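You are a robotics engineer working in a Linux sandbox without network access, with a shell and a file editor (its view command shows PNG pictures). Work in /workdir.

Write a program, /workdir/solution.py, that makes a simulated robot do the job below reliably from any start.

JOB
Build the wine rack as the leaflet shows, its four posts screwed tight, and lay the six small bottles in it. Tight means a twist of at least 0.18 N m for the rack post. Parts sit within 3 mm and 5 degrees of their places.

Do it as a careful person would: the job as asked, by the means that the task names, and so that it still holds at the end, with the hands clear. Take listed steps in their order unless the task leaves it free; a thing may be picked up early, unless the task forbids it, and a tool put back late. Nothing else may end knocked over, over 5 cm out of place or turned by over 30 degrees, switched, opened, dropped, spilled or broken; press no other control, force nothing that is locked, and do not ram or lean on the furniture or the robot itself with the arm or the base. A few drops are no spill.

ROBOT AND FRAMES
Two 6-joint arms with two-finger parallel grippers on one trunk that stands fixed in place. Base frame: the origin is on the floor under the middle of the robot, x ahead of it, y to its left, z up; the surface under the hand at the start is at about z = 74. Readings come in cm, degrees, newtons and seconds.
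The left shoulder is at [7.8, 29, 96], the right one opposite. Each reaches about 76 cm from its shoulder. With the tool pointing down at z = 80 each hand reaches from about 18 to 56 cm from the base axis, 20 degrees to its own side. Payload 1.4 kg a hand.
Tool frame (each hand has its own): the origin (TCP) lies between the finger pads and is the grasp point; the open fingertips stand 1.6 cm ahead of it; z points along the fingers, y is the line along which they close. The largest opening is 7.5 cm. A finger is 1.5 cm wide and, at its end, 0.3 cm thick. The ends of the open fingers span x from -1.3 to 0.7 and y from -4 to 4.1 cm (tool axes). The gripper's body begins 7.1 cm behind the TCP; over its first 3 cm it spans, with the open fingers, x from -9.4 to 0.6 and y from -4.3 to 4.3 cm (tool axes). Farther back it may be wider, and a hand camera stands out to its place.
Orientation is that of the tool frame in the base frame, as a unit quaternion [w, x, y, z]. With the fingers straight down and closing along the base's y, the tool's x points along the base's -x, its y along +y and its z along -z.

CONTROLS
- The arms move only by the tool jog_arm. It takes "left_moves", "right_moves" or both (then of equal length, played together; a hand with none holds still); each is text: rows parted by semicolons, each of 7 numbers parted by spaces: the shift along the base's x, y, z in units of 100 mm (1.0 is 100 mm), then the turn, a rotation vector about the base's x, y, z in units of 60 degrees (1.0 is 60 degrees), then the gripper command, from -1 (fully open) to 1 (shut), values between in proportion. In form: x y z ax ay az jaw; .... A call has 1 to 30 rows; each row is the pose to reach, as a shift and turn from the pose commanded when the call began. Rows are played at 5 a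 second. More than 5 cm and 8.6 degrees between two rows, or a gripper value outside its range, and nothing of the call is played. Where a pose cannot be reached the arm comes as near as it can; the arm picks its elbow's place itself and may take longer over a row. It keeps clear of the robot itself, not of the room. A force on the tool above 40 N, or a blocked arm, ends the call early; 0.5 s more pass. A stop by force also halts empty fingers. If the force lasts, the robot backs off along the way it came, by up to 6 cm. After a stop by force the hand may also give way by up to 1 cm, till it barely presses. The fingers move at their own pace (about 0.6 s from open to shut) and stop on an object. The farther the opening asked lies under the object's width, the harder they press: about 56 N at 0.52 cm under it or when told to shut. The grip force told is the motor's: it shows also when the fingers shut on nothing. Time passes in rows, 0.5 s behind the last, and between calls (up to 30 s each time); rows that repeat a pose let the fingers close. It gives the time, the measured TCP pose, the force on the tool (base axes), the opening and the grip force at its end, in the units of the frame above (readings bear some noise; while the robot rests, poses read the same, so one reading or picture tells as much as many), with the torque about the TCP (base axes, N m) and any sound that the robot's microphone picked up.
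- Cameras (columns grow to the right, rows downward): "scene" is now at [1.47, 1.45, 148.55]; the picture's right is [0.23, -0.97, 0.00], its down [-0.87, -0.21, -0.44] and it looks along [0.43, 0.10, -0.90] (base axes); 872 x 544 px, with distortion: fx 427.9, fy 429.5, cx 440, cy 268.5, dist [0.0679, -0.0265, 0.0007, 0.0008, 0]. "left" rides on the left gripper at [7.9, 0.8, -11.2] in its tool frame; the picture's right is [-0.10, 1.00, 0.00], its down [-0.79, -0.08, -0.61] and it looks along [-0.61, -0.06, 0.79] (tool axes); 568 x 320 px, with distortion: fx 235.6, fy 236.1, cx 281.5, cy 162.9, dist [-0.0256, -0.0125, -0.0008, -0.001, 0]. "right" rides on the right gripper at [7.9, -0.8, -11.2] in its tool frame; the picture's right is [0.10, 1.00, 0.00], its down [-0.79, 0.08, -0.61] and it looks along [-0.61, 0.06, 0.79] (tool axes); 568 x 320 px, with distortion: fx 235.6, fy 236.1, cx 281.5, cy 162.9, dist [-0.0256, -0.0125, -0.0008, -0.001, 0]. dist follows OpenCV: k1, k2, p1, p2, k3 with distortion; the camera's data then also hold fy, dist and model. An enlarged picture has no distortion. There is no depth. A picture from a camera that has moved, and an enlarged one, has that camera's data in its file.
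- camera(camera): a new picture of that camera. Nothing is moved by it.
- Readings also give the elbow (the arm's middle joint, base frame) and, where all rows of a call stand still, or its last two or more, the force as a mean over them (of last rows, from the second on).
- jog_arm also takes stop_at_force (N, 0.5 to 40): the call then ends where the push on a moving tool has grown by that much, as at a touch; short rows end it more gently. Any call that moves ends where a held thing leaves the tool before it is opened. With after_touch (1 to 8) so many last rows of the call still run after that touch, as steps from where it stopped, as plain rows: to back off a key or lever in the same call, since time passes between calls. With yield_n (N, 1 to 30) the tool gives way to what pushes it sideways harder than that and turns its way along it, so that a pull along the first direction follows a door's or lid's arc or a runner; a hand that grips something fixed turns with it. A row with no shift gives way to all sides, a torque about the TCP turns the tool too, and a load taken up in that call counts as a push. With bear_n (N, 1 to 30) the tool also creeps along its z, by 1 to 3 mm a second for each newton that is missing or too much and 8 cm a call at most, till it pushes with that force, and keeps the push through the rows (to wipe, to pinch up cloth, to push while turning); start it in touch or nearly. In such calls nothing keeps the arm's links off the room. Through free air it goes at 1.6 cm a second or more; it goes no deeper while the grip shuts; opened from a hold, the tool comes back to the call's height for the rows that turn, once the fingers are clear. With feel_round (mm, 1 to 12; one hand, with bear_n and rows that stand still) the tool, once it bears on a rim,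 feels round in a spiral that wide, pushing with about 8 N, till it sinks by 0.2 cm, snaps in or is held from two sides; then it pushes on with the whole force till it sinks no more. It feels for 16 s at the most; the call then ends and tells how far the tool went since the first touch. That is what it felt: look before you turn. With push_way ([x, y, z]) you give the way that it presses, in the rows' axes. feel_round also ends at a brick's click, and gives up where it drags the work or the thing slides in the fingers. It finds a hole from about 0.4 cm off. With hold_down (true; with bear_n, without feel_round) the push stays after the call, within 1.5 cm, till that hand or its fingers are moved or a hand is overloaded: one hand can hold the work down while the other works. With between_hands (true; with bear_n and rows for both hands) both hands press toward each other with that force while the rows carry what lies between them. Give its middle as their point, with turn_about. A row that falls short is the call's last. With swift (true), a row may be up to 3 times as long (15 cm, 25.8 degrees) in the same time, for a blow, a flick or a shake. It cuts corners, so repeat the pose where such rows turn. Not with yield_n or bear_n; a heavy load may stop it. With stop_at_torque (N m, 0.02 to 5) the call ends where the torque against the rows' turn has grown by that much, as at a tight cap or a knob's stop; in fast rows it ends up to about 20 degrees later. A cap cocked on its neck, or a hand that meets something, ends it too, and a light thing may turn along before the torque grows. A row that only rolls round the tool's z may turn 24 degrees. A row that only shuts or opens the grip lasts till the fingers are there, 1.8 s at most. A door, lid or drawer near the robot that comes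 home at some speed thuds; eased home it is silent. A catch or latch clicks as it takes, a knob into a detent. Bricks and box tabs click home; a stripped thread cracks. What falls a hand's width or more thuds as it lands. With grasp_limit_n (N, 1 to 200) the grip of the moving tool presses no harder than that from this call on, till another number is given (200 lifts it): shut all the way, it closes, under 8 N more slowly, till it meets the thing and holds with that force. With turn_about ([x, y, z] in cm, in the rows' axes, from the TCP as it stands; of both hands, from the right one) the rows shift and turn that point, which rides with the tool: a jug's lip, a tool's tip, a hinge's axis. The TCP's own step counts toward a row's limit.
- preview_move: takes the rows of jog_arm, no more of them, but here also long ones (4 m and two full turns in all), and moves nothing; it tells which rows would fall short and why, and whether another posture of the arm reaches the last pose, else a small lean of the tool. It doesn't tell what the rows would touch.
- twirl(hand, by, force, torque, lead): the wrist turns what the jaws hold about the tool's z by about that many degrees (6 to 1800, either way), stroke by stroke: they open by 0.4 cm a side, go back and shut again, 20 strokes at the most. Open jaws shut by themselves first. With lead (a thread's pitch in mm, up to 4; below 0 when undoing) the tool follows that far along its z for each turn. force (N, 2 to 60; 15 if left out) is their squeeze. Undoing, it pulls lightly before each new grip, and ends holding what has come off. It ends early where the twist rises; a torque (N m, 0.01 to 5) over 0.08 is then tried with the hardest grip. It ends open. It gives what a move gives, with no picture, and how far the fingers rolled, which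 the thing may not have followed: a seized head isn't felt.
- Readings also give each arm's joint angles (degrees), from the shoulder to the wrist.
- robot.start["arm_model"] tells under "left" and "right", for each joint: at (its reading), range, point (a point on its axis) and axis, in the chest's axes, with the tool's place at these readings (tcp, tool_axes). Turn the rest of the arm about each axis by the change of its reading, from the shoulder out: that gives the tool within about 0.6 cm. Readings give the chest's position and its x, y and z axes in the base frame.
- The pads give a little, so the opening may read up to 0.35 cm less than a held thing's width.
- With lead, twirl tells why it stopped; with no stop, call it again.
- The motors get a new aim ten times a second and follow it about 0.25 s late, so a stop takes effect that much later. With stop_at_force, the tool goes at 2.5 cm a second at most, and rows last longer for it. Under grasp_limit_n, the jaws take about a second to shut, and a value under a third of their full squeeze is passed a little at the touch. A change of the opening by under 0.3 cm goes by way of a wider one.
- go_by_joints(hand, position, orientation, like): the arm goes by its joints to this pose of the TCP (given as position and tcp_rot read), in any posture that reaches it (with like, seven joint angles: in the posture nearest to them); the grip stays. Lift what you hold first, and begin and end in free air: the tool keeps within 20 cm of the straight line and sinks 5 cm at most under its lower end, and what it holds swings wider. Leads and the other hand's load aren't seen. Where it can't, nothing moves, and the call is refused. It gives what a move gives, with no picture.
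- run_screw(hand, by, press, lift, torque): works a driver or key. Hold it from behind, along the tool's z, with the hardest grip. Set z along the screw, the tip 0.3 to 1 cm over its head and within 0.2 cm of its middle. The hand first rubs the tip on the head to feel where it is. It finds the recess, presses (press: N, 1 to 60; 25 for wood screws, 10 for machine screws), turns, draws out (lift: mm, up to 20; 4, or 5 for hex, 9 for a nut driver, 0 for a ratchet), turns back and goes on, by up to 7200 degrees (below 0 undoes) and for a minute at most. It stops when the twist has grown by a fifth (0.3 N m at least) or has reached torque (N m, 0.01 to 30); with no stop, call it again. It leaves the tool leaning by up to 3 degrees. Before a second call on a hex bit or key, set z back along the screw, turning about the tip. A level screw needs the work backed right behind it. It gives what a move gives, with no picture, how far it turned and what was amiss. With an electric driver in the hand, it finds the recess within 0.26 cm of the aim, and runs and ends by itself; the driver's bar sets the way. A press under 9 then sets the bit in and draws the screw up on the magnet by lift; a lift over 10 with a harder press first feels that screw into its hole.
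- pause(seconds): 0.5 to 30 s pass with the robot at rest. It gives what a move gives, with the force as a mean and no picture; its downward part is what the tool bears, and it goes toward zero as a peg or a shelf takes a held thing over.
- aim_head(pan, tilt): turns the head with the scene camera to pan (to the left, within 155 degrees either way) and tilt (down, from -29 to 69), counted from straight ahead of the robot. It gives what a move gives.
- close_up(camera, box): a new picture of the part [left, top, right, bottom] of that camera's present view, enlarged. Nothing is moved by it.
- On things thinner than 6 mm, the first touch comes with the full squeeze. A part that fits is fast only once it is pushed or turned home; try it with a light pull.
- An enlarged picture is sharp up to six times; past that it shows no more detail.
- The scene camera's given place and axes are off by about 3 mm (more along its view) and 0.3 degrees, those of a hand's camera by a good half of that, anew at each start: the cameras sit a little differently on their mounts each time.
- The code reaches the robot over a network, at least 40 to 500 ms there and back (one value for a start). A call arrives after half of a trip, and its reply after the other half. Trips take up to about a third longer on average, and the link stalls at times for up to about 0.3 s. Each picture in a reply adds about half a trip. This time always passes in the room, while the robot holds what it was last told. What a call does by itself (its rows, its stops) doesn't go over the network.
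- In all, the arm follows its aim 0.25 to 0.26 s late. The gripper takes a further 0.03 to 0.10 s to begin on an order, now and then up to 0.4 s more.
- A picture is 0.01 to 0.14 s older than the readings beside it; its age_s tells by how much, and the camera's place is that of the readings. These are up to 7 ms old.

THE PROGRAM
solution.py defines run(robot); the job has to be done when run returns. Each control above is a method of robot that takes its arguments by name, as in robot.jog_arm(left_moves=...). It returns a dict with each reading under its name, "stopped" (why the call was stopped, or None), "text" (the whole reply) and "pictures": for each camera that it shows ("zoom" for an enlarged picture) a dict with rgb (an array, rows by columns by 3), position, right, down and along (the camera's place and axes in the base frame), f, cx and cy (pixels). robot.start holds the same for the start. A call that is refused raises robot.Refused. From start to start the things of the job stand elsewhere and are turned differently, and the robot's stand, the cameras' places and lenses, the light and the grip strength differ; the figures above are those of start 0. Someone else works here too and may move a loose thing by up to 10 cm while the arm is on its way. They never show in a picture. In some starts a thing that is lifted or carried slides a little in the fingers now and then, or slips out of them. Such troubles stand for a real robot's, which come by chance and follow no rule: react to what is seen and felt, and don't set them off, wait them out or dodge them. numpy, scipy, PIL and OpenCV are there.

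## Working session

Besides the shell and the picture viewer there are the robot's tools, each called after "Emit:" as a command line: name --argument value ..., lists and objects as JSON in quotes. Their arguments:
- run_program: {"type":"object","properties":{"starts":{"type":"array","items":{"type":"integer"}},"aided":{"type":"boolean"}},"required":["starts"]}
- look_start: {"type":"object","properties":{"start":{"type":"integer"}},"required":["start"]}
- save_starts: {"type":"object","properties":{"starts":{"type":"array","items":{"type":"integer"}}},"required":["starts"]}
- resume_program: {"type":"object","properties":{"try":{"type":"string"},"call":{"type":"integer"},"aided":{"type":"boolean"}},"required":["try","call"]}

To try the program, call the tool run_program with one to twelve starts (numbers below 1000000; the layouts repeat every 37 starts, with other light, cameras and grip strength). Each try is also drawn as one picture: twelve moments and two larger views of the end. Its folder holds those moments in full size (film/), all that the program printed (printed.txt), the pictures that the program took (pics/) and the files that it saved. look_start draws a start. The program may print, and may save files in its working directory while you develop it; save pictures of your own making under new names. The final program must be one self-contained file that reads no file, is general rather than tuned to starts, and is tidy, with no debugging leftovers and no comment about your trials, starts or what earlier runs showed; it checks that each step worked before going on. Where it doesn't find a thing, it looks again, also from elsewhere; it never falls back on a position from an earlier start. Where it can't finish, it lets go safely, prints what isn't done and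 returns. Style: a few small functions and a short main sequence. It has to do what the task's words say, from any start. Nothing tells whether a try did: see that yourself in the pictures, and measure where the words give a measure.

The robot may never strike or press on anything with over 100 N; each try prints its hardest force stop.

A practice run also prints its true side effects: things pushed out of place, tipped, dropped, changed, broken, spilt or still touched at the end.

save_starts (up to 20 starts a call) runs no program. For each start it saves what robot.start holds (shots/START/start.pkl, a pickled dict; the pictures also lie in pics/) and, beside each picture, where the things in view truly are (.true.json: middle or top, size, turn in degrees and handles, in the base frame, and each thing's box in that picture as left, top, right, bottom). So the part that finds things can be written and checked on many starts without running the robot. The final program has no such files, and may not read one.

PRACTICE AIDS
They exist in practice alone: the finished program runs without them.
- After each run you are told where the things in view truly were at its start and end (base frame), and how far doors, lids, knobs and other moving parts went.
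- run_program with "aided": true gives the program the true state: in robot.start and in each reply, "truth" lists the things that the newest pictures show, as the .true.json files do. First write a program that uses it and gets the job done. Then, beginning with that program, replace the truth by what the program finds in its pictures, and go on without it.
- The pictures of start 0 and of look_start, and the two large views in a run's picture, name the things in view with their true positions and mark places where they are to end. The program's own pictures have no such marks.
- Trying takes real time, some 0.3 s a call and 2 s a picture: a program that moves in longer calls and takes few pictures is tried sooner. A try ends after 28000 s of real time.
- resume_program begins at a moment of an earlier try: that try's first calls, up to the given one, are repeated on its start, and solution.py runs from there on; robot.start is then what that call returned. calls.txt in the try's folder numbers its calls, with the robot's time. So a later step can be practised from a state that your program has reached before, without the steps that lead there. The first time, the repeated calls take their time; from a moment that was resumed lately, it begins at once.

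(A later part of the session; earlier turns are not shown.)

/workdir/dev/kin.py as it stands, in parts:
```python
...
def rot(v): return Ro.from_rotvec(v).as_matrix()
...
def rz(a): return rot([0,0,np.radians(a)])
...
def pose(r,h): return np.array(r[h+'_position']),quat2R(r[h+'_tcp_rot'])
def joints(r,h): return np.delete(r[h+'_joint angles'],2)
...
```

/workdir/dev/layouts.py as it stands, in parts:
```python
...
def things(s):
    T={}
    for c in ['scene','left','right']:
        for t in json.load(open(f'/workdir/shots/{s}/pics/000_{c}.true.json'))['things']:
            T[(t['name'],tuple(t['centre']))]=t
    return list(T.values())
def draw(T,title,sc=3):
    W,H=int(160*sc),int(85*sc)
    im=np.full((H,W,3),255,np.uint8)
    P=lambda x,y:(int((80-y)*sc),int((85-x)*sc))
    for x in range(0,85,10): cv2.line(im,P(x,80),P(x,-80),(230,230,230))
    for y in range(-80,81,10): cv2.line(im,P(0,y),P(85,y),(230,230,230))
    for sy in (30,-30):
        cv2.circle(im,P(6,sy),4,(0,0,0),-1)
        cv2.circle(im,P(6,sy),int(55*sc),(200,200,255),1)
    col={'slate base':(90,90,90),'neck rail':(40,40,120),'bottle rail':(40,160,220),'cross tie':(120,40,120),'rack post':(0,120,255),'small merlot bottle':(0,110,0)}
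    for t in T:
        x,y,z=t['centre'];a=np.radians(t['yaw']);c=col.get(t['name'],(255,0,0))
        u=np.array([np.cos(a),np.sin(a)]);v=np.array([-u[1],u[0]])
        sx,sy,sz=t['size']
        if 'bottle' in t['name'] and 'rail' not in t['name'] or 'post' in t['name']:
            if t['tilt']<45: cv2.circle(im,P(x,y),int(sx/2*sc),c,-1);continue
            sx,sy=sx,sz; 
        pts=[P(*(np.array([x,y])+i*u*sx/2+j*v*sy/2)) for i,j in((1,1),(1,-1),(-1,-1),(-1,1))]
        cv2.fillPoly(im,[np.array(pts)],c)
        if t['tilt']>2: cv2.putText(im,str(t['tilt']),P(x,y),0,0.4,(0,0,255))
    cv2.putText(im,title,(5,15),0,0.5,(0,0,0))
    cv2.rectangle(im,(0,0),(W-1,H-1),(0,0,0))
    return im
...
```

View /workdir/dev/t.png

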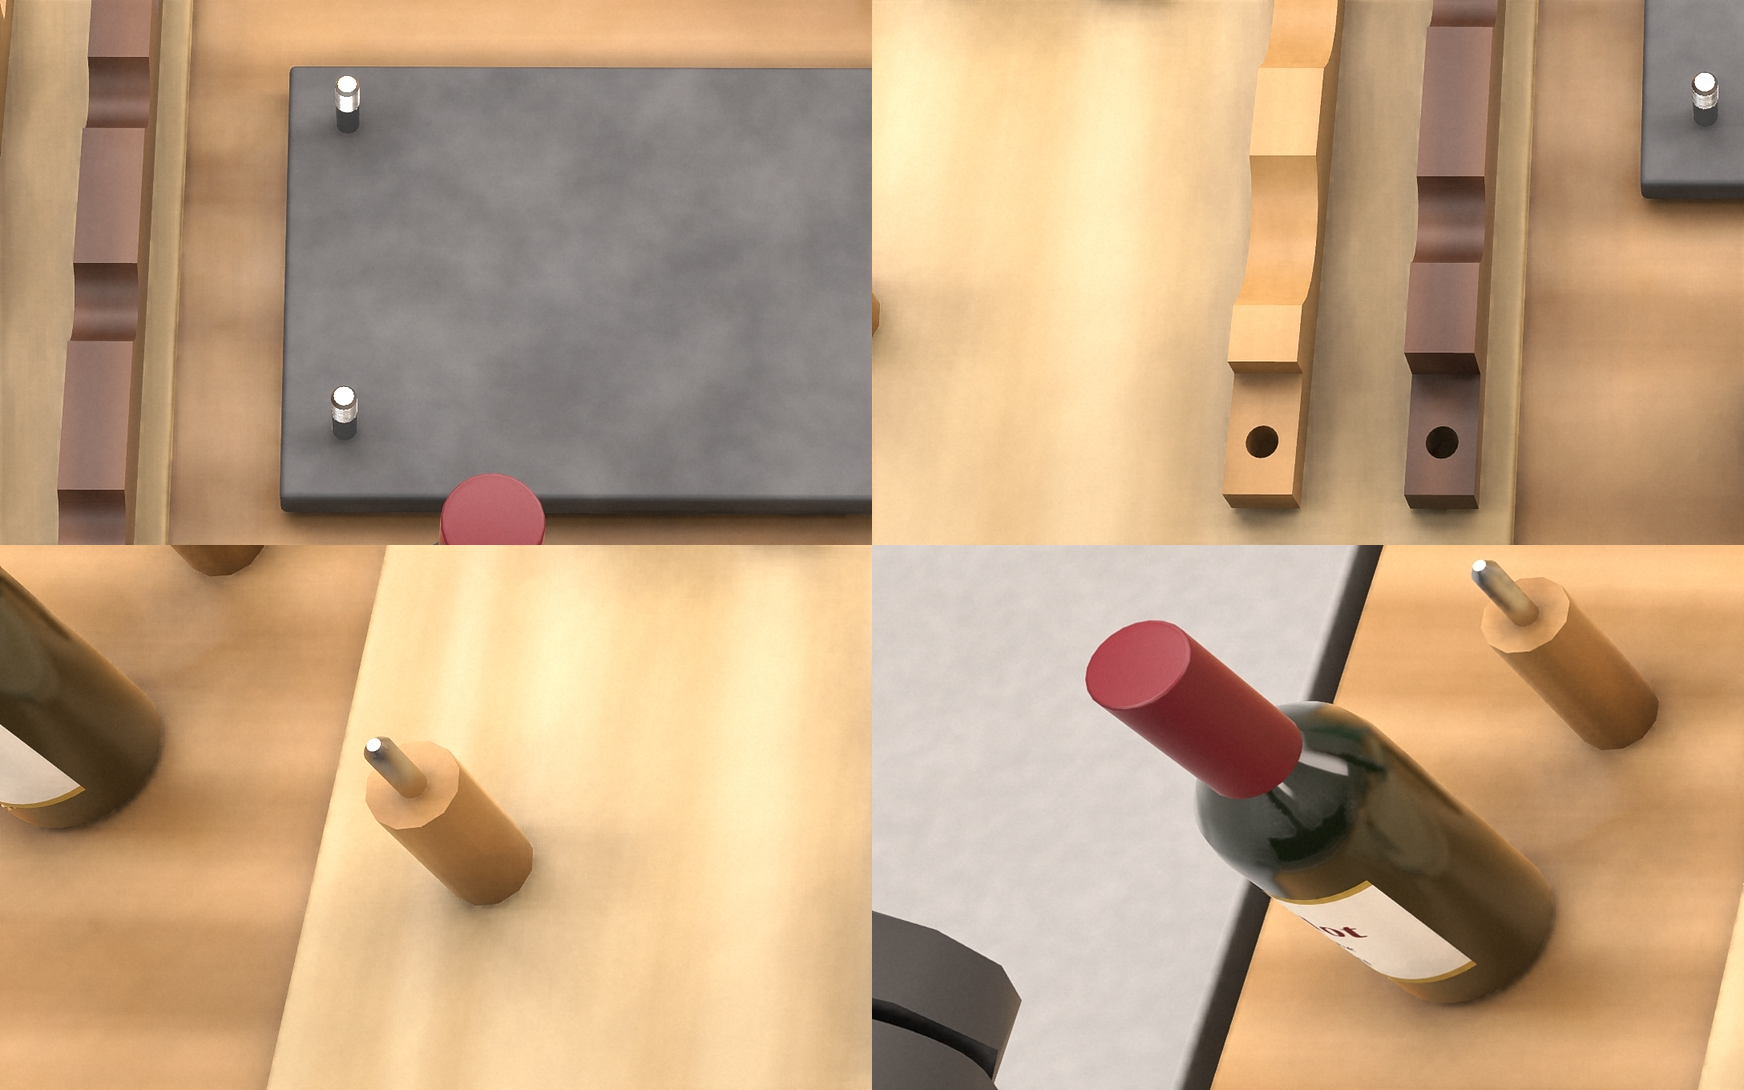

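View /workdir/dev/t1.png

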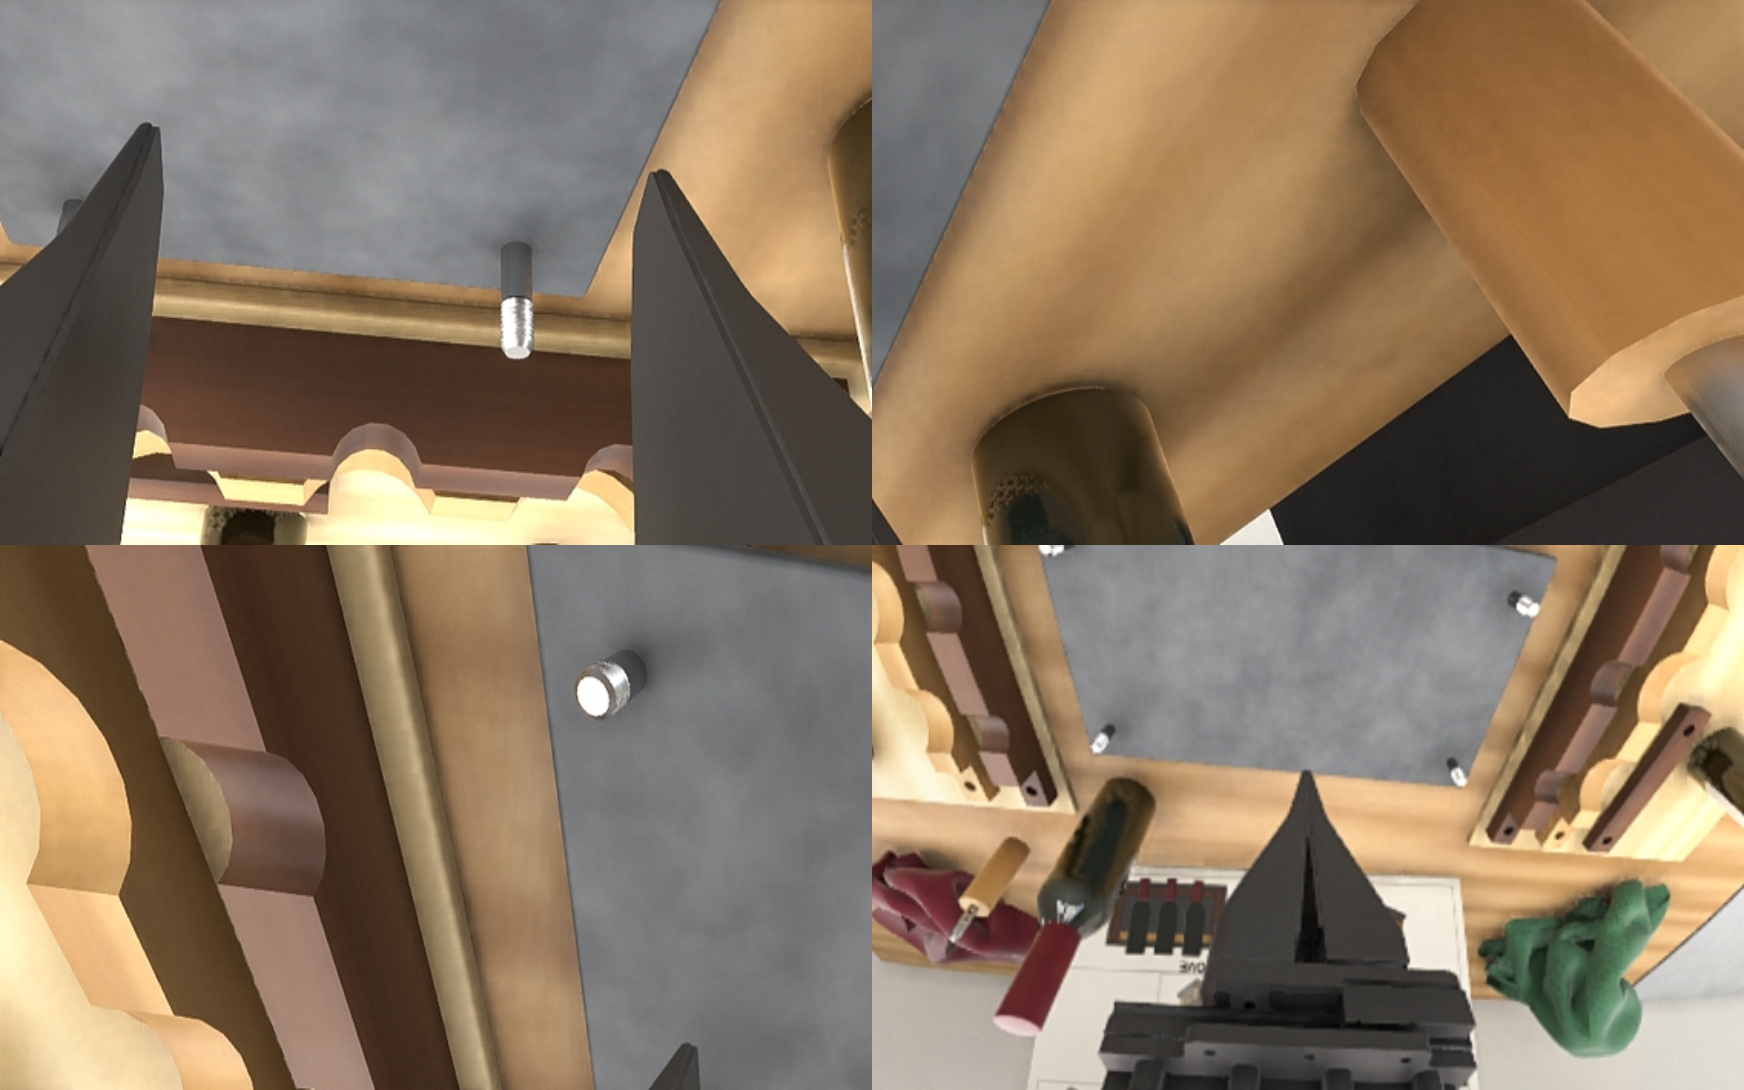

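View /workdir/dev/t2.png

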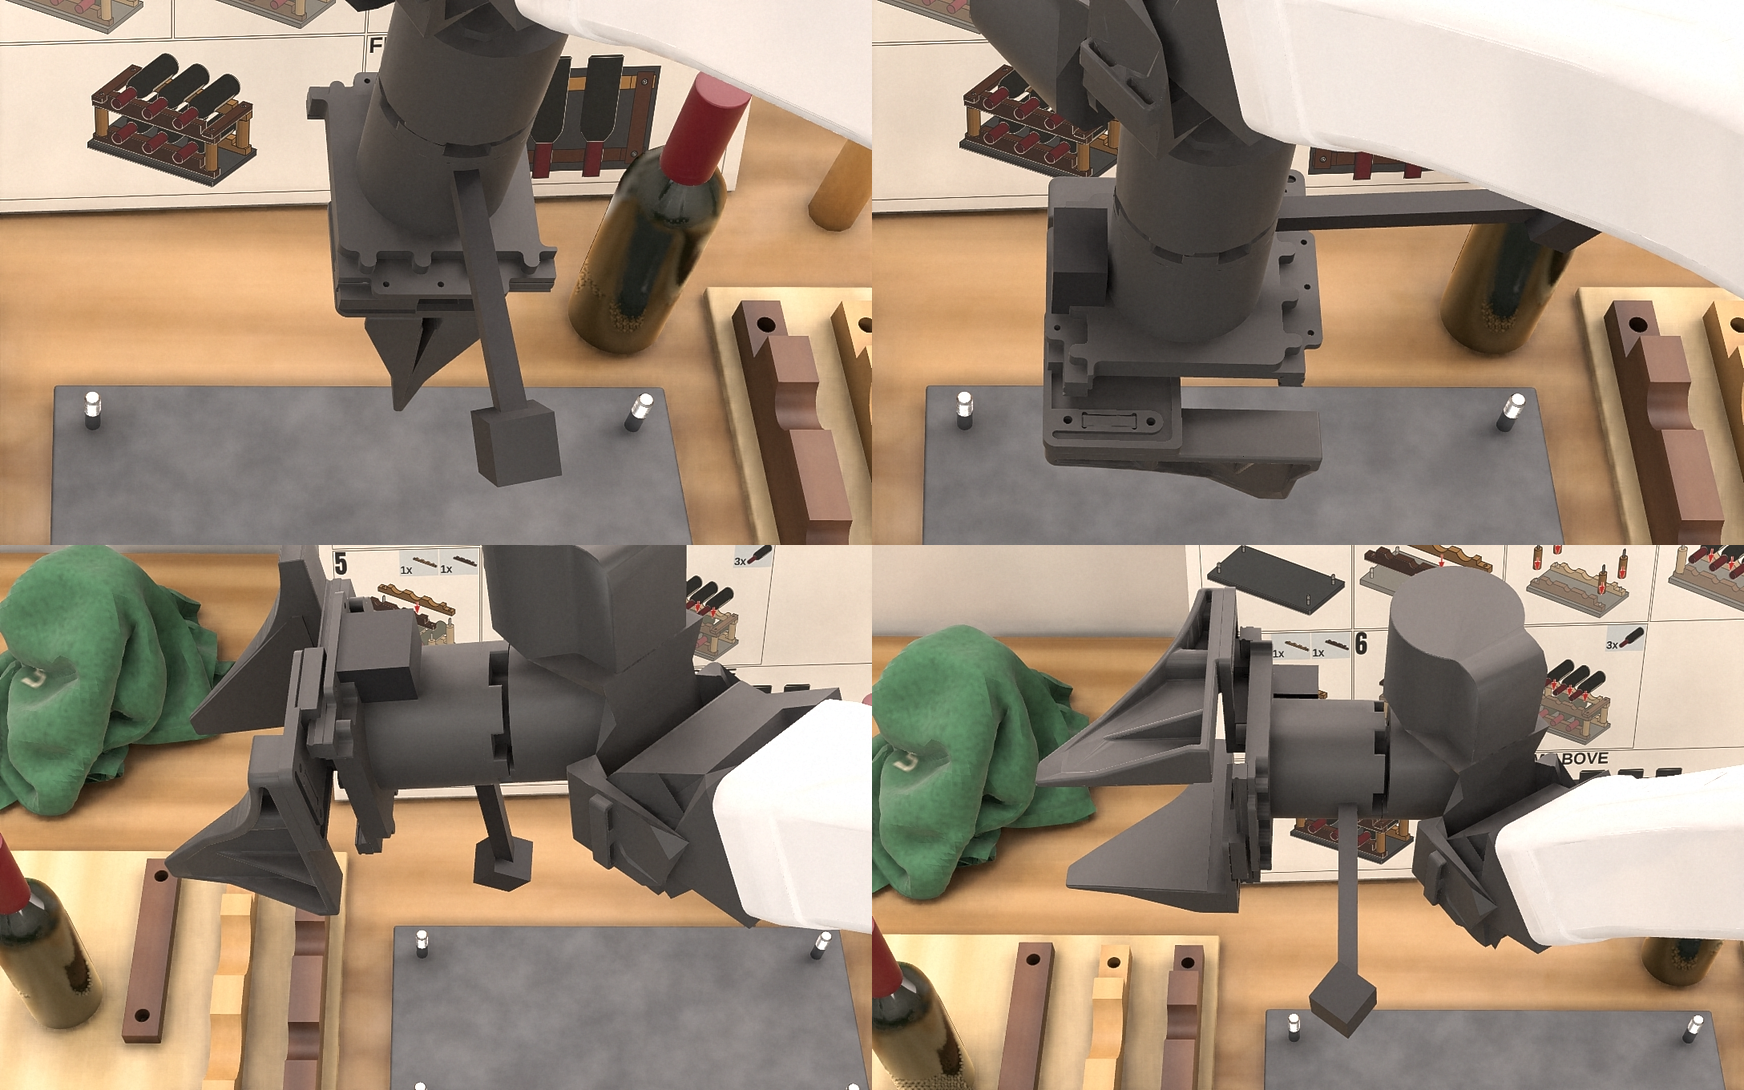

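```bash
cd /workdir/dev; cat > meas.py <<'EOF'
from xl import *
import cv2
L=pickle.load(open('../runs/008_start5/log.pkl','rb'))
def ray(c,u,v):
    d=c['along']+(u-c['cx'])/c['f']*c['right']+(v-c['cy'])/c.get('fy',c['f'])*c['down'];return d/np.linalg.norm(d)
def bp(c,u,v,z):
    d=ray(c,u,v);return c['position']+d*(z-c['position'][2])/d[2]
def bx(c,u,v,x,ax=0):
    d=ray(c,u,v);return c['position']+d*(x-c['position'][ax])/d[ax]
c=L[3]['pic']
for nm,pts,top in [('bottle',[(1235,508),(1301,508),(1223,494),(1299,494),(1262,441),(1302,373),(1228,362),(1298,362),(1303,305),(1316,155),(1324,68)],77.6),('neck',[(1410,508),(1477,508),(1405,494),(1478,494),(1442,441),(1480,373),(1405,353),(1478,353),(1482,263),(1484,176),(1491,27)],78.5)]:
    print(nm)
    for i,(u,v) in enumerate(pts):
        z=74.8 if i<2 else 76.3 if i<6 else top
        print(i,bp(c,u-872,v,z))
print('hole',bp(c,1246-872,441,76.3),bp(c,1278.5-872,441,76.3))
c=L[1]['pic']
for nm,u,v,z in [('corner',291,67,75.2),('corner',281,495,75.2),('bot',283,513,74),('stud',347,84,78.2),('stud',344,396,78.2),('foot',348,122,75.2),('foot',345,427,75.2),('w',331,403,77.5),('w',357,403,77.5),('w',333,425,75.5),('w',356.5,425,75.5),('top',335,396,78.2),('top',353,396,78.2)]: print(nm,bp(c,u,v,z))
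c=L[5]['pic']
print('post')
for nm,u,v,z in [('tip',374,745-545,84.9),('tipw',367,745-545,84.9),('tipw',381,745-545,84.9),('top',413,785-545,81.8),('top',413,785-545,81.3),('top',413,785-545,80.8),('topw',366,785-545,81.3),('topw',460,785-545,81.3),('foot',489,862-545,74.8),('pin',385,784-545,82),('pin',411,763-545,82)]: print(nm,bp(c,u,v,z))
c=L[7]['pic']
print('bottle')
for nm,u,v,z in [('cap',1139,665-545,92.5),('w',1087,675-545,92.5),('w',1191,655-545,92.5),('capfoot',1253,755-545,87),('capfoot',1253,755-545,86.5),('sh',1290,790-545,84.5),('foot',1470,925-545,74)]: print(nm,bp(c,u-872,v,z))
EOF
python3 meas.py
```

```text
bottle
0 [20.31 14.62 74.8 ]
1 [20.31  12.701 74.8  ]
2 [20.336 14.707 76.3  ]
3 [20.337 12.536 76.3  ]
4 [21.854 13.736 76.3  ]
5 [23.85  12.754 76.3  ]
6 [23.781 14.684 77.6  ]
7 [23.782 12.668 77.6  ]
8 [25.473 12.67  77.6  ]
9 [30.118 12.68  77.6  ]
10 [32.949 12.672 77.6  ]
neck
0 [20.312  9.532 74.8  ]
1 [20.312  7.585 74.8  ]
2 [20.338  9.508 76.3  ]
3 [20.339  7.423 76.3  ]
4 [21.856  8.541 76.3  ]
5 [23.852  7.546 76.3  ]
6 [23.77   9.483 78.5  ]
7 [23.771  7.404 78.5  ]
8 [26.436  7.426 78.5  ]
9 [29.107  7.502 78.5  ]
10 [33.915  7.532 78.5  ]
hole [21.854 14.198 76.3  ] [21.855 13.26  76.3  ]
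corner [45.628  2.94  75.2  ]
corner [30.198  2.982 75.2  ]
bot [30.058  2.956 74.   ]
stud [43.213  0.984 78.2  ]
stud [32.236  1.007 78.2  ]
foot [43.478  0.983 75.2  ]
foot [32.463  1.011 75.2  ]
w [32.303  1.414 77.5  ]
w [32.303  0.617 77.5  ]
w [32.406  1.384 75.5  ]
w [32.406  0.646 75.5  ]
top [32.236  1.281 78.2  ]
top [32.236  0.733 78.2  ]
post
tip [25.932 27.147 84.9  ]
tipw [25.932 27.333 84.9  ]
tipw [25.933 26.961 84.9  ]
top [25.924 27.148 81.8  ]
top [26.102 27.351 81.3  ]
top [26.28  27.553 80.8  ]
topw [26.102 28.66  81.3  ]
topw [26.103 26.041 81.3  ]
foot [25.997 27.227 74.8  ]
pin [25.882 27.845 82.   ]
pin [26.489 27.246 82.   ]
bottle
cap [29.685 40.694 92.5  ]
w [29.412 41.881 92.5  ]
w [29.959 39.502 92.5  ]
capfoot [29.733 40.786 87.   ]
capfoot [29.956 41.115 86.5  ]
sh [29.808 41.107 84.5  ]
foot [29.822 40.915 74.   ]
```

```bash
cd /workdir/dev
cat > vis.py <<'EOF'
import cv2,numpy as np
from scipy import ndimage
from kin import *
def T_(p=(0,0,0),R=np.eye(3)):
    T=np.eye(4);T[:3,:3]=R;T[:3,3]=p;return T
def apply(T,P): return P@T[:3,:3].T+T[:3,3]
inv=np.linalg.inv
def unit(v): return v/np.linalg.norm(v,axis=-1,keepdims=True)
def along(poly,step):
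    P,D=[],[]
    for a,b in zip(poly[:-1],poly[1:]):
        a,b=np.array(a,float),np.array(b,float);n=max(1,round(np.linalg.norm(b-a)/step))
        P+=[a+(b-a)*(k+.5)/n for k in range(n)];D+=[unit(b-a)]*n
    return np.array(P),np.array(D)
def ring(c,r,n):
    a=(np.arange(n)+.5)*2*np.pi/n;o=np.zeros(n)
    return np.c_[np.cos(a),np.sin(a),o]*r+c,np.c_[-np.sin(a),np.cos(a),o]
class Section:
    def __init__(s,poly,pad=8,res=.04):
        poly=np.array(poly,float);s.lo=poly.min(0)-pad;s.res=res
        n=((poly.max(0)+pad-s.lo)/res).astype(int);m=np.zeros(n[::-1],np.uint8)
        cv2.fillPoly(m,[np.round((poly-s.lo)/res).astype(np.int32)],1)
        s.d=((ndimage.distance_transform_edt(1-m)-ndimage.distance_transform_edt(m))*res+res/2).astype(np.float32)
    def __call__(s,a,b):
        i=np.clip(((b-s.lo[1])/s.res+.5).astype(int),0,s.d.shape[0]-1);j=np.clip(((a-s.lo[0])/s.res+.5).astype(int),0,s.d.shape[1]-1)
        return s.d[i,j]
class Prism:
    def __init__(s,top,width,holes=(),step=.5):
        top=[(-x,z) for x,z in top[::-1]]+list(top)[1:] if top[0][0]==0 else [(-x,z) for x,z in top[::-1]]+list(top)
        poly=[(top[0][0],0)]+top+[(top[-1][0],0)];s.w=w=width/2;s.sec=Section(poly)
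        E=[along([(x,y,z) for x,z in poly+poly[:1]],step) for y in(-w,w)]
        for a,b,c in zip(np.roll(poly,1,0),np.array(poly),np.roll(poly,-1,0)):
            if unit(b-a)@unit(c-b)<.8: E.append(along([(b[0],-w,b[1]),(b[0],w,b[1])],step*.7))
        E+=[ring((x,0,z),HOLE,16) for x in holes for z in(top[0][1],0)]
        s.P,s.D=map(np.vstack,zip(*E))
    def dist(s,P):
        a,b=s.sec(P[...,0],P[...,2]),np.abs(P[...,1])-s.w
        return np.where((a>0)&(b>0),np.hypot(a,b),np.maximum(a,b))
    def edges(s,eye): return s.P,s.D
class Lathe:
    def __init__(s,side,rings,at=(0,0,0),step=.4):
        s.at=np.array(at,float);s.sec=Section([(-r,z) for r,z in side[::-1]]+list(side))
        s.S,s.G=along(side,step)
        s.P,s.D=map(np.vstack,zip(*[ring((0,0,z),r,max(10,int(6.3*r/step))) for r,z in rings]))
    def dist(s,P):
        P=P-s.at;return s.sec(np.hypot(P[...,0],P[...,1]),P[...,2])
    def edges(s,eye):
        e=eye-s.at;ok=s.G[:,1]>.3;(r,z),(dr,dz)=s.S[ok].T,s.G[ok].T
        c=(r+dr/dz*(e[2]-z))/np.hypot(*e[:2]);ok=np.abs(c)<.97
        r,z,dr,dz=(np.tile(v[ok],2) for v in(r,z,dr,dz));a=np.arccos(c[ok]);a=np.arctan2(e[1],e[0])+np.r_[a,-a]
        P=np.c_[r*np.cos(a),r*np.sin(a),z];D=np.c_[dr*np.cos(a),dr*np.sin(a),dz]
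        return np.vstack([P,s.P])+s.at,np.vstack([D,s.D])
HOLE=.465
def rail(top,half,axis):
    r=np.hypot(half,axis-top);a=np.linspace(-1,1,9)*np.arcsin(half/r);arc=np.c_[r*np.sin(a),axis-r*np.cos(a)]
    return [Prism([tuple(p) for p in [*arc[4:],*(arc+[7.5,0])]]+[(11.5,top),(11.5,END),(15,END)],2,(-13.5,13.5))]
END=1.5
STUDS=[(x,y) for x in(-13.5,13.5) for y in(-5.5,5.5)]
SHAPES={'base':[Prism([(15.5,1.2)],15.6,step=1)]+[Lathe([(.38,1.2),(.38,2.7),(.4,2.7),(.4,3.9),(.275,4.2)],[(.275,4.2)],(x,y,0),.3) for x,y in STUDS],
 'bottle rail':rail(2.8,2.32,3.9),'neck rail':rail(3.7,1.335,3.9),'tie':[Prism([(7,1.2)],2.4,(-5.5,5.5))],
 'post':[Lathe([(1.285,0),(1.285,7),(.4,7),(.4,9.6),(.2,10.1)],[(1.285,0),(1.285,7),(.2,10.1)])],
 'bottle':[Lathe([(2.5,0),(2.5,10.3),(2.3,11.3),(1.7,12.2),(1.2,12.9),(1.22,13),(1.22,18.5)],[(2.5,0.1),(1.22,13),(1.22,18.5)],step=.6)]}
class Thing:
    def __init__(s,kind,T): s.kind=kind;s.T=T;s.shape=SHAPES[kind]
    def dist(s,P):
        P=apply(inv(s.T),P);return np.min([p.dist(P) for p in s.shape],0)
    def edges(s,eye,others=()):
        P,D=map(np.vstack,zip(*[p.edges(apply(inv(s.T),eye)) for p in s.shape]))
        P,D=apply(s.T,P),D@s.T[:3,:3].T
        ray=P[:,None]+unit(eye-P)[:,None]*np.geomspace(.25,22,26)[:,None]
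        ok=s.dist(ray).min(1)>-.045
        for o in others:
            if o is not s: ok&=o.dist(ray).min(1)>0
        return P[ok],D[ok]
class Pic:
    def __init__(s,d):
        s.T=T_(d['position'],Ro.from_matrix(np.c_[d['right'],d['down'],d['along']]).as_matrix())
        s.f=d['f'];s.c=np.array([d['cx'],d['cy']]);rgb=d['rgb']
        if 'dist' in d:
            K=np.array([[s.f,0,s.c[0]],[0,d['fy'],s.c[1]],[0,0,1]]);K2=K.copy();K2[1,1]=s.f
            m=cv2.initUndistortRectifyMap(K,d['dist'],None,K2,rgb.shape[1::-1],cv2.CV_32FC1);rgb=cv2.remap(rgb,*m,cv2.INTER_CUBIC,borderMode=cv2.BORDER_REPLICATE)
        s.rgb=rgb;s.size=np.array(rgb.shape[1::-1])
        s.lab=cv2.GaussianBlur(cv2.cvtColor(rgb.astype(np.float32)/255,cv2.COLOR_RGB2Lab),(0,0),.8)
    def px(s,P):
        C=apply(inv(s.T),P);return C[...,:2]/np.maximum(C[...,2:],1e-3)*s.f+s.c+OFF
    def inside(s,u,m=3): return ((u>m)&(u<s.size-1-m)).all(-1)
    def normals(s,P,D):
        u=s.px(P);t=unit(s.px(P+D*.01)-u+1e-9);return u,np.c_[-t[:,1],t[:,0]]
    def jac(s,P,n):
        C=apply(inv(s.T),P);g=np.c_[n,-(n*C[:,:2]).sum(1)/C[:,2]]*s.f/C[:,2:]
        return g@s.T[:3,:3].T
    def profile(s,u,n,reach):
        k=np.arange(-reach-1,reach+1.01,.5);t=np.c_[n[:,1],-n[:,0]]
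        v=[]
        for o in(-1.2,0,1.2):
            m=(u[:,None]+n[:,None]*k[:,None]+o*t[:,None]).astype(np.float32);v.append(cv2.remap(s.lab,m[...,0],m[...,1],cv2.INTER_LINEAR,borderMode=cv2.BORDER_REPLICATE))
        m=sum(v)/3;g=np.linalg.norm(m[:,4:]-m[:,:-4],axis=2)/2-.5*np.linalg.norm(v[2]-v[0],axis=2)[:,2:-2]/2.4
        return k[2:-2],g
    def find(s,u,n,sig):
        k,g=s.profile(u,n,int(np.ceil(2.5*np.max(sig)))+1)
        a,b,c=g[:,:-2],g[:,1:-1],g[:,2:];pk=(b>a)&(b>=c)&(b>.8)
        w=np.where(pk,np.minimum(b,5)*np.exp(-.5*(k[1:-1]/np.reshape(sig,(-1,1)))**2),0);j=w.argmax(1);i=np.arange(len(u))
        a,b,c=a[i,j],b[i,j],c[i,j]
        return k[1:-1][j]+.25*(a-c)/np.minimum(a-2*b+c,-1e-6)*(w[i,j]>0),np.where(w[i,j]>0,np.minimum(b/3,1),0)
OFF=0.
def draw(pic,things,k=1,col=(0,255,0)):
    im=cv2.resize(pic.rgb[...,::-1],None,fx=k,fy=k,interpolation=cv2.INTER_CUBIC)
    for t in things:
        P,D=t.edges(pic.T[:3,3],things);u=pic.px(P);u=u[pic.inside(u)]
        for p in (u+.5)*k-.5: cv2.circle(im,tuple(np.round(p*8).astype(int)),8,col,-1,cv2.LINE_AA,3)
    return im
def twist(x,c): 
    R=rot(x[3:]);return T_(c+x[:3]-R@c,R)
def adjust(pics,things,free,sigs=(8,5,3,2,1.5,1.2,1.2)):
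    """free: list of (members, centre, sigma6 or cov); members are pics or things that move together"""
    n=6*len(free);L=np.zeros((n,n));X=np.zeros(n)
    for k,(m,c,s) in enumerate(free):
        s=np.array(s,float)
        L[6*k:6*k+6,6*k:6*k+6]=np.diag(1/(s*[1,1,1,*[np.pi/180]*3])**2) if s.ndim==1 else inv(s)
    for sig in sigs:
        Js,ds,ws,ids=[],[],[],[]
        for p in pics:
            for ti,t in enumerate(things):
                P,D=t.edges(p.T[:3,3],things);u,nn=p.normals(P,D);ok=p.inside(u)
                if hasattr(p,'mask'): ok[ok]&=p.mask[u[ok,1].astype(int),u[ok,0].astype(int)]==0
                if not ok.any(): continue
                P,u,nn=P[ok],u[ok],nn[ok];d,w=p.find(u,nn,sig);g=p.jac(P,nn)
                Js.append(np.hstack([((t in m)-(p in m))*np.c_[g,np.cross(P-c,g)] for m,c,s in free]));ds.append(d);ws.append(w);ids+=[ti]*len(d)
        J,d,w=np.vstack(Js),np.hstack(ds),np.hstack(ws);x=np.zeros(n)
        for it in range(6):
            r=d-J@x;ww=w/(1+(r/(sig*(.8 if it<2 else .4)))**2)**2/1.
            H=J.T@(J*ww[:,None])+L;x=np.linalg.solve(H,J.T@(ww*d)-L@X)
        X+=x
        for k,(m,c,s) in enumerate(free):
            for o in m: o.T=twist(x[6*k:6*k+6],c)@o.T
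    ids=np.array(ids);r=d-J@x;good=(w>0)&(np.abs(r)<1.2)
    return [(round(good[ids==i].mean(),2),int((ids==i).sum())) if (ids==i).any() else (0,0) for i in range(len(things))],X,inv(H),np.sqrt(np.mean(r[good]**2))
KIND={'slate base':'base','cross tie':'tie','rack post':'post','small merlot bottle':'bottle','neck rail':'neck rail','bottle rail':'bottle rail'}
def from_truth(T):
    out=[]
    for t in T:
        k=KIND[t['name']];R=rz(t['yaw'])
        if t['tilt']>45: continue
        out.append(Thing(k,T_([*t['centre'][:2],t['foot_top_z'][0]],R)))
    return out
EOF
cat > t1.py <<'EOF'
from vis import *
import pickle,time
L=pickle.load(open('../runs/008_start5/log.pkl','rb'))
th=from_truth(L[0]['truth'])
pics=[Pic(e['pic']) for e in L[1:8]]
t0=time.time()
print(adjust(pics,th,[(pics,pics[0].T[:3,3].copy(),[.4,.4,.5,.4,.4,.4])],sigs=(16,12,8,5,3,2)),time.time()-t0)
r=adjust(pics,th,[(pics,pics[0].T[:3,3].copy(),[.4,.4,.5,.4,.4,.4])]+[([t],t.T[:3,3].copy(),[.05,.05,.001,.001,.001,.5]) for t in th],sigs=(3,2,1.5,1.2,1.2));print([(t.kind,s) for t,s in zip(th,r[0])],r[1][:6],r[3])
print(pics[0].T)
ims=[draw(p,th) for p in pics]
cv2.imwrite('t.png',np.vstack([np.hstack([ims[0],ims[2]]),np.hstack([ims[3],ims[6]])]))
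EOF
python3 t1.py
```

```text
([(np.float64(0.7), 372), (np.float64(0.95), 506), (np.float64(0.96), 375), (np.float64(0.93), 286), (np.float64(0.33), 12), (np.float64(0.7), 122), (np.float64(0.66), 144), (np.float64(0.97), 146), (np.float64(0.94), 31), (0, 0), (0, 0), (np.float64(0.33), 6), (0, 0), (np.float64(0.75), 154), (np.float64(0.81), 91), (0, 0)], array([-0.38 ,  0.092,  0.141, -0.003, -0.001,  0.003]), array([[ 0.,  0.,  0., -0.,  0.,  0.],
       [ 0.,  0., -0., -0.,  0., -0.],
       [ 0., -0.,  0., -0.,  0.,  0.],
       [-0., -0., -0.,  0., -0.,  0.],
       [ 0.,  0.,  0., -0.,  0.,  0.],
       [ 0., -0.,  0.,  0.,  0.,  0.]]), np.float64(0.47242207759505644)) 5.94197678565979
[('base', (np.float64(0.64), 372)), ('neck rail', (np.float64(0.94), 506)), ('bottle rail', (np.float64(0.95), 375)), ('tie', (np.float64(0.91), 286)), ('bottle', (np.float64(0.83), 12)), ('bottle', (np.float64(0.72), 122)), ('bottle', (np.float64(0.78), 145)), ('neck rail', (np.float64(0.97), 146)), ('bottle rail', (np.float64(0.94), 31)), ('tie', (0, 0)), ('bottle', (0, 0)), ('bottle', (np.float64(0.17), 6)), ('bottle', (0, 0)), ('post', (np.float64(0.86), 154)), ('post', (np.float64(0.78), 91)), ('post', (0, 0))] [-0.032 -0.091 -0.041  0.001 -0.001  0.   ] 0.441970916934153
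[[  0.003  -0.866   0.5     1.638]
 [ -1.     -0.004   0.      0.   ]
 [  0.002  -0.5    -0.866 149.04 ]
 [  0.      0.      0.      1.   ]]
```

View /workdir/dev/t.png

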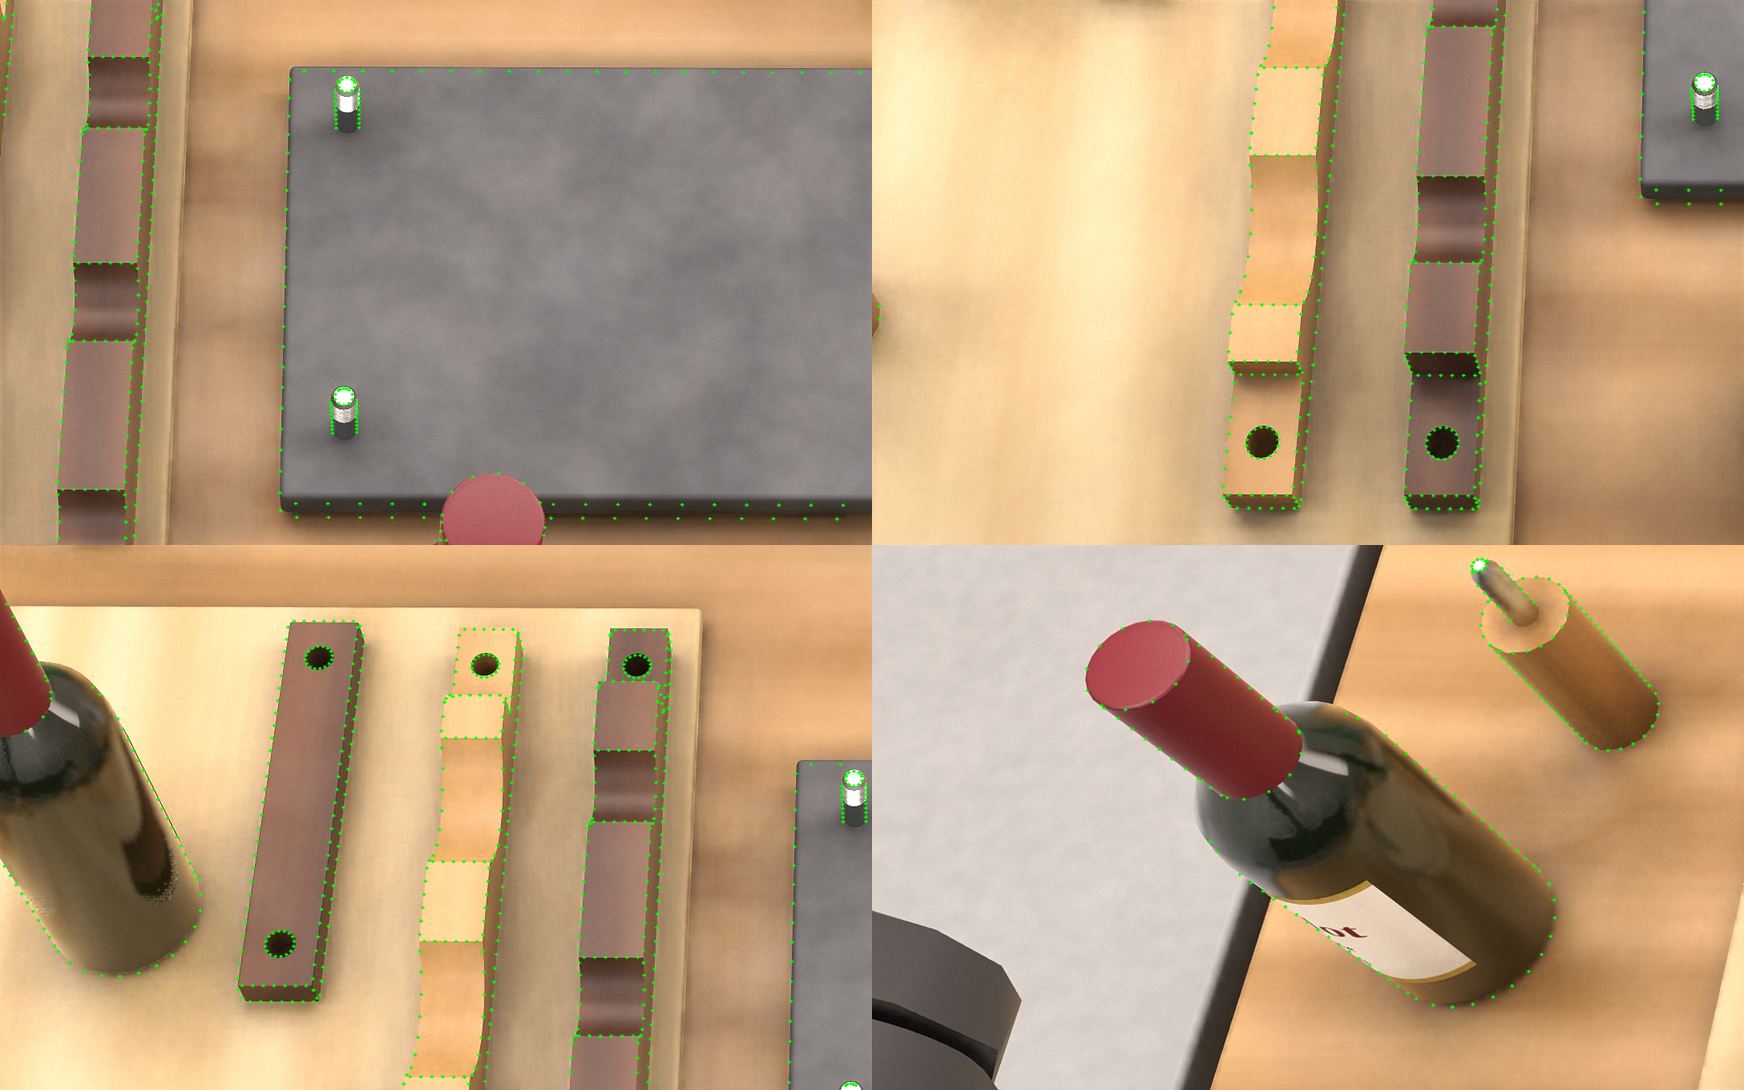

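```bash
cd /workdir/dev; python3 - <<'EOF'
s=open('vis.py').read()
s=s.replace("HOLE=.465","""class Slab:
    def __init__(s,a,b,h,r):
        s.half=np.array([a,b,h/2])-r;s.r=r;s.mid=np.array([0,0,h/2]);x,y=a-r,b-r
        s.P,s.D=map(np.vstack,zip(*[along([(x,y,z),(-x,y,z),(-x,-y,z),(x,-y,z),(x,y,z)],.7) for z in(r,h-r)]))
        s.out=np.sign(s.P-s.mid)*(np.abs(np.abs(s.P-s.mid)-s.half)<1e-6)
    def dist(s,P):
        q=np.abs(P-s.mid)-s.half;return np.linalg.norm(np.maximum(q,0),axis=-1)+np.minimum(q.max(-1),0)-s.r
    def edges(s,eye):
        n=unit(np.cross(s.D,eye-s.P));n*=np.sign((n*s.out).sum(1))[:,None];ok=(n*s.out>=0).all(1)
        return (s.P+s.r*n)[ok],s.D[ok]
HOLE=.465""")
s=s.replace("Prism([(15.5,1.2)],15.6,step=1)","Slab(15.5,7.8,1.2,.2)")
s=s.replace("OFF=0.","""OFF=0.
BINS=12
def chamfer(pic):
    if not hasattr(pic,'dt'):
        gx,gy=(cv2.Sobel(pic.lab,cv2.CV_32F,*k)/8 for k in((1,0),(0,1)))
        a,b,c=(gx*gx).sum(2),(gy*gy).sum(2),(gx*gy).sum(2)
        th=.5*np.arctan2(2*c,a-b);m=np.sqrt(np.sqrt((a-b)**2+4*c*c))
        e=cv2.Canny((m*np.cos(th)*100).astype(np.int16),(m*np.sin(th)*100).astype(np.int16),120,220,L2gradient=True)>0
        pic.e=e;k=th*BINS/np.pi
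        pic.dt=np.stack([cv2.distanceTransform((~(e&(np.abs((k-i+BINS/2)%BINS-BINS/2)<1.1))).astype(np.uint8),cv2.DIST_L2,3) for i in range(BINS)])
    return pic.dt
def search(pic,things,centre,sig,rng=np.random.default_rng(0),N=4000):
    P,D=map(np.vstack,zip(*[t.edges(pic.T[:3,3],things) for t in things]));u,n=pic.normals(P,D);ok=pic.inside(u,-20)
    P,n=P[ok],n[ok];k=rng.permutation(len(P))[:250];P,n=P[k],n[k]
    b=np.round(np.arctan2(n[:,1],n[:,0])*BINS/np.pi).astype(int)%BINS;dt=chamfer(pic)
    sig=np.array(sig)*[1,1,1,*[np.pi/180]*3];X=rng.normal(size=(N,6))*sig
    for it,w in enumerate((10,7,5,3.5,2.5,2)):
        Q=np.einsum('kij,nj->kni',rot(X[:,3:]),P-centre)+(centre+X[:,:3])[:,None]
        u=pic.px(Q);ok=pic.inside(u);u=np.clip(u+.5,0,pic.size-1).astype(int)
        sc=np.where(ok,1/(1+(dt[b,u[...,1],u[...,0]]/w)**2),.3).mean(1)-.002*((X/sig)**2).sum(1)
        top=X[np.argsort(-sc)[:40>>it//2]]
        X=np.vstack([top,top[rng.integers(len(top),size=1200)]+rng.normal(size=(1200,6))*sig*w/35*rng.uniform(.2,1,(1200,1))])
    return twist(top[0],centre),sc.max()
def hand_mask(pic,Th):
    pts=np.array([(x,y*s,z) for s in(1,-1) for x,y,z in[(0,3.6,1.7),(0,4.2,1.7),(.8,3.6,-7),(-9.5,3.6,-7),(.8,7.5,-7),(-9.5,7.5,-7)]])
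    m=np.zeros(pic.size[::-1],np.uint8)
    for p in (pts[:6],pts[6:],np.array([(x,y,z) for x in(1,-9.5) for y in(-6,6) for z in(-6.8,-10.5)])):
        cv2.fillConvexPoly(m,cv2.convexHull(pic.px(apply(Th,p)).astype(np.int32)),1)
    pic.mask=cv2.dilate(m,np.ones((7,7),np.uint8))
""")
open('vis.py','w').write(s)
EOF
cat > t2.py <<'EOF'
from vis import *
import pickle,time
L=pickle.load(open('../runs/006_start5/log.pkl','rb'))
th=from_truth(L[0]['truth']);ims=[]
for e in L[4:]:
    if 'z' not in e['tag']: continue
    p=Pic(e['pic']);Th=T_(*pose(e['r'],'right'));M=inv(Th)@p.T;hand_mask(p,Th);T0=p.T.copy()
    c=Th[:3,3].copy()
    G,sc=search(p,th,c,[.6,.6,.6,3,3,3]);p.T=inv(G)@p.T
    r=adjust([p],th,[([p],c,[1,1,1,3,3,3])],sigs=(3,2,1.5,1.2))
    H=p.T@inv(M);q=joints(e['r'],'right');q0=ik('right',Th[:3,3],Th[:3,:3])[0]
    print(e['tag'],round(sc,2),round(r[3],2),H[:3,3]-c,rv(H[:3,:3]@Th[:3,:3].T),'dq',ik('right',H[:3,3],H[:3,:3])[0]-q0,q)
    ims.append(draw(p,th)[:319])
cv2.imwrite('t.png',np.vstack([np.hstack(ims[i*3:i*3+3]) for i in range(2)]))
EOF
time python3 t2.py
```

```text
posez0 0.76 0.39 [-0.039  0.165 -0.11 ] [-0.011 -2.896 -0.162] dq [ 0.81  -2.427  2.983 -3.195  1.2    0.973] [23.8 19.8 88.3 73.2 89.1 23.2]
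posez1 0.81 0.39 [ 0.001  0.208 -0.019] [ 0.12  -2.882 -0.214] dq [ 0.77  -2.253  3.054 -3.426  1.236  0.948] [26.8 30.4 91.2 58.  89.  26.3]
posez2 0.61 0.45 [-0.058  0.285 -0.046] [ 0.326 -2.888 -0.441] dq [ 0.879 -2.172  3.12  -3.578  1.267  1.299] [ 31.4  31.6  90.7  58.1  89.3 -12.2]
posez3 0.41 0.39 [ 0.011  0.232 -0.307] [ 0.972 -2.554 -0.394] dq [ 0.548 -1.715  3.193 -4.124  0.689  0.952] [ 35.5  30.5  95.3  56.4  89.3 -53.1]
posez4 0.54 0.53 [-0.072  0.394 -0.285] [ 0.242 -2.497 -0.099] dq [ 1.091 -1.461  2.924 -4.185  1.115  1.072] [ 26.3  19.8 110.3  40.5  68.4 -61.1]
posez5 0.71 0.43 [-0.041  0.223  0.317] [ 0.513 -2.643 -0.457] dq [ 0.924 -1.856  2.216 -2.656  1.45   0.917] [ 32.3  13.8 119.3  25.6 102.3  29.3]
posez6 0.76 0.39 [-0.     0.381 -0.017] [ 0.049 -3.179 -0.039] dq [ 1.113 -2.228  3.063 -3.639  1.495  1.081] [27.3 30.5 92.6 55.6 90.8 27.7]
posez7 0.63 0.43 [-0.111  0.38  -0.116] [-0.629 -3.279  0.192] dq [ 1.481 -2.215  3.151 -3.613  1.923  1.316] [24.  28.9 98.  55.3 90.8 67.9]
posez8 0.75 0.42 [-0.168  0.255 -0.143] [-0.625 -2.617 -0.244] dq [ 1.03  -2.155  3.028 -3.604  1.562  1.158] [ 17.5  26.2 104.2  43.1  67.2  19.6]
posez9 0.78 0.42 [ 0.119  0.365 -0.115] [ 0.631 -3.225 -0.043] dq [ 0.808 -2.205  3.243 -3.892  1.114  0.973] [ 31.9  37.7  81.9  66.8 101.7  32.2]
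posez10 0.81 0.39 [-0.075  0.3   -0.125] [-0.202 -2.891  0.042] dq [ 1.08  -2.05   3.035 -3.415  1.508  1.068] [27.3 33.6 90.8 57.9 91.  28.1]
posez11 0.69 0.43 [-0.052  0.158 -0.08 ] [-0.615 -2.648 -0.08 ] dq [ 0.769 -2.191  3.172 -3.358  1.261  0.872] [14.6 33.1 91.4 57.7 90.9 15.6]
posez12 0.7 0.38 [ 0.012  0.018 -0.097] [-0.53  -2.779 -0.15 ] dq [ 0.655 -2.13   2.701 -3.048  1.319  0.823] [ 17.   21.7 107.8  52.4  90.8  16.6]
posez13 0.76 0.4 [ 0.109  0.183 -0.036] [ 0.031 -3.141 -0.223] dq [ 0.75  -2.201  3.079 -3.669  1.443  0.903] [26.6 30.7 92.4 55.5 90.7 26.2]
real	0m17.480s
user	0m16.821s
sys	0m0.848s
```

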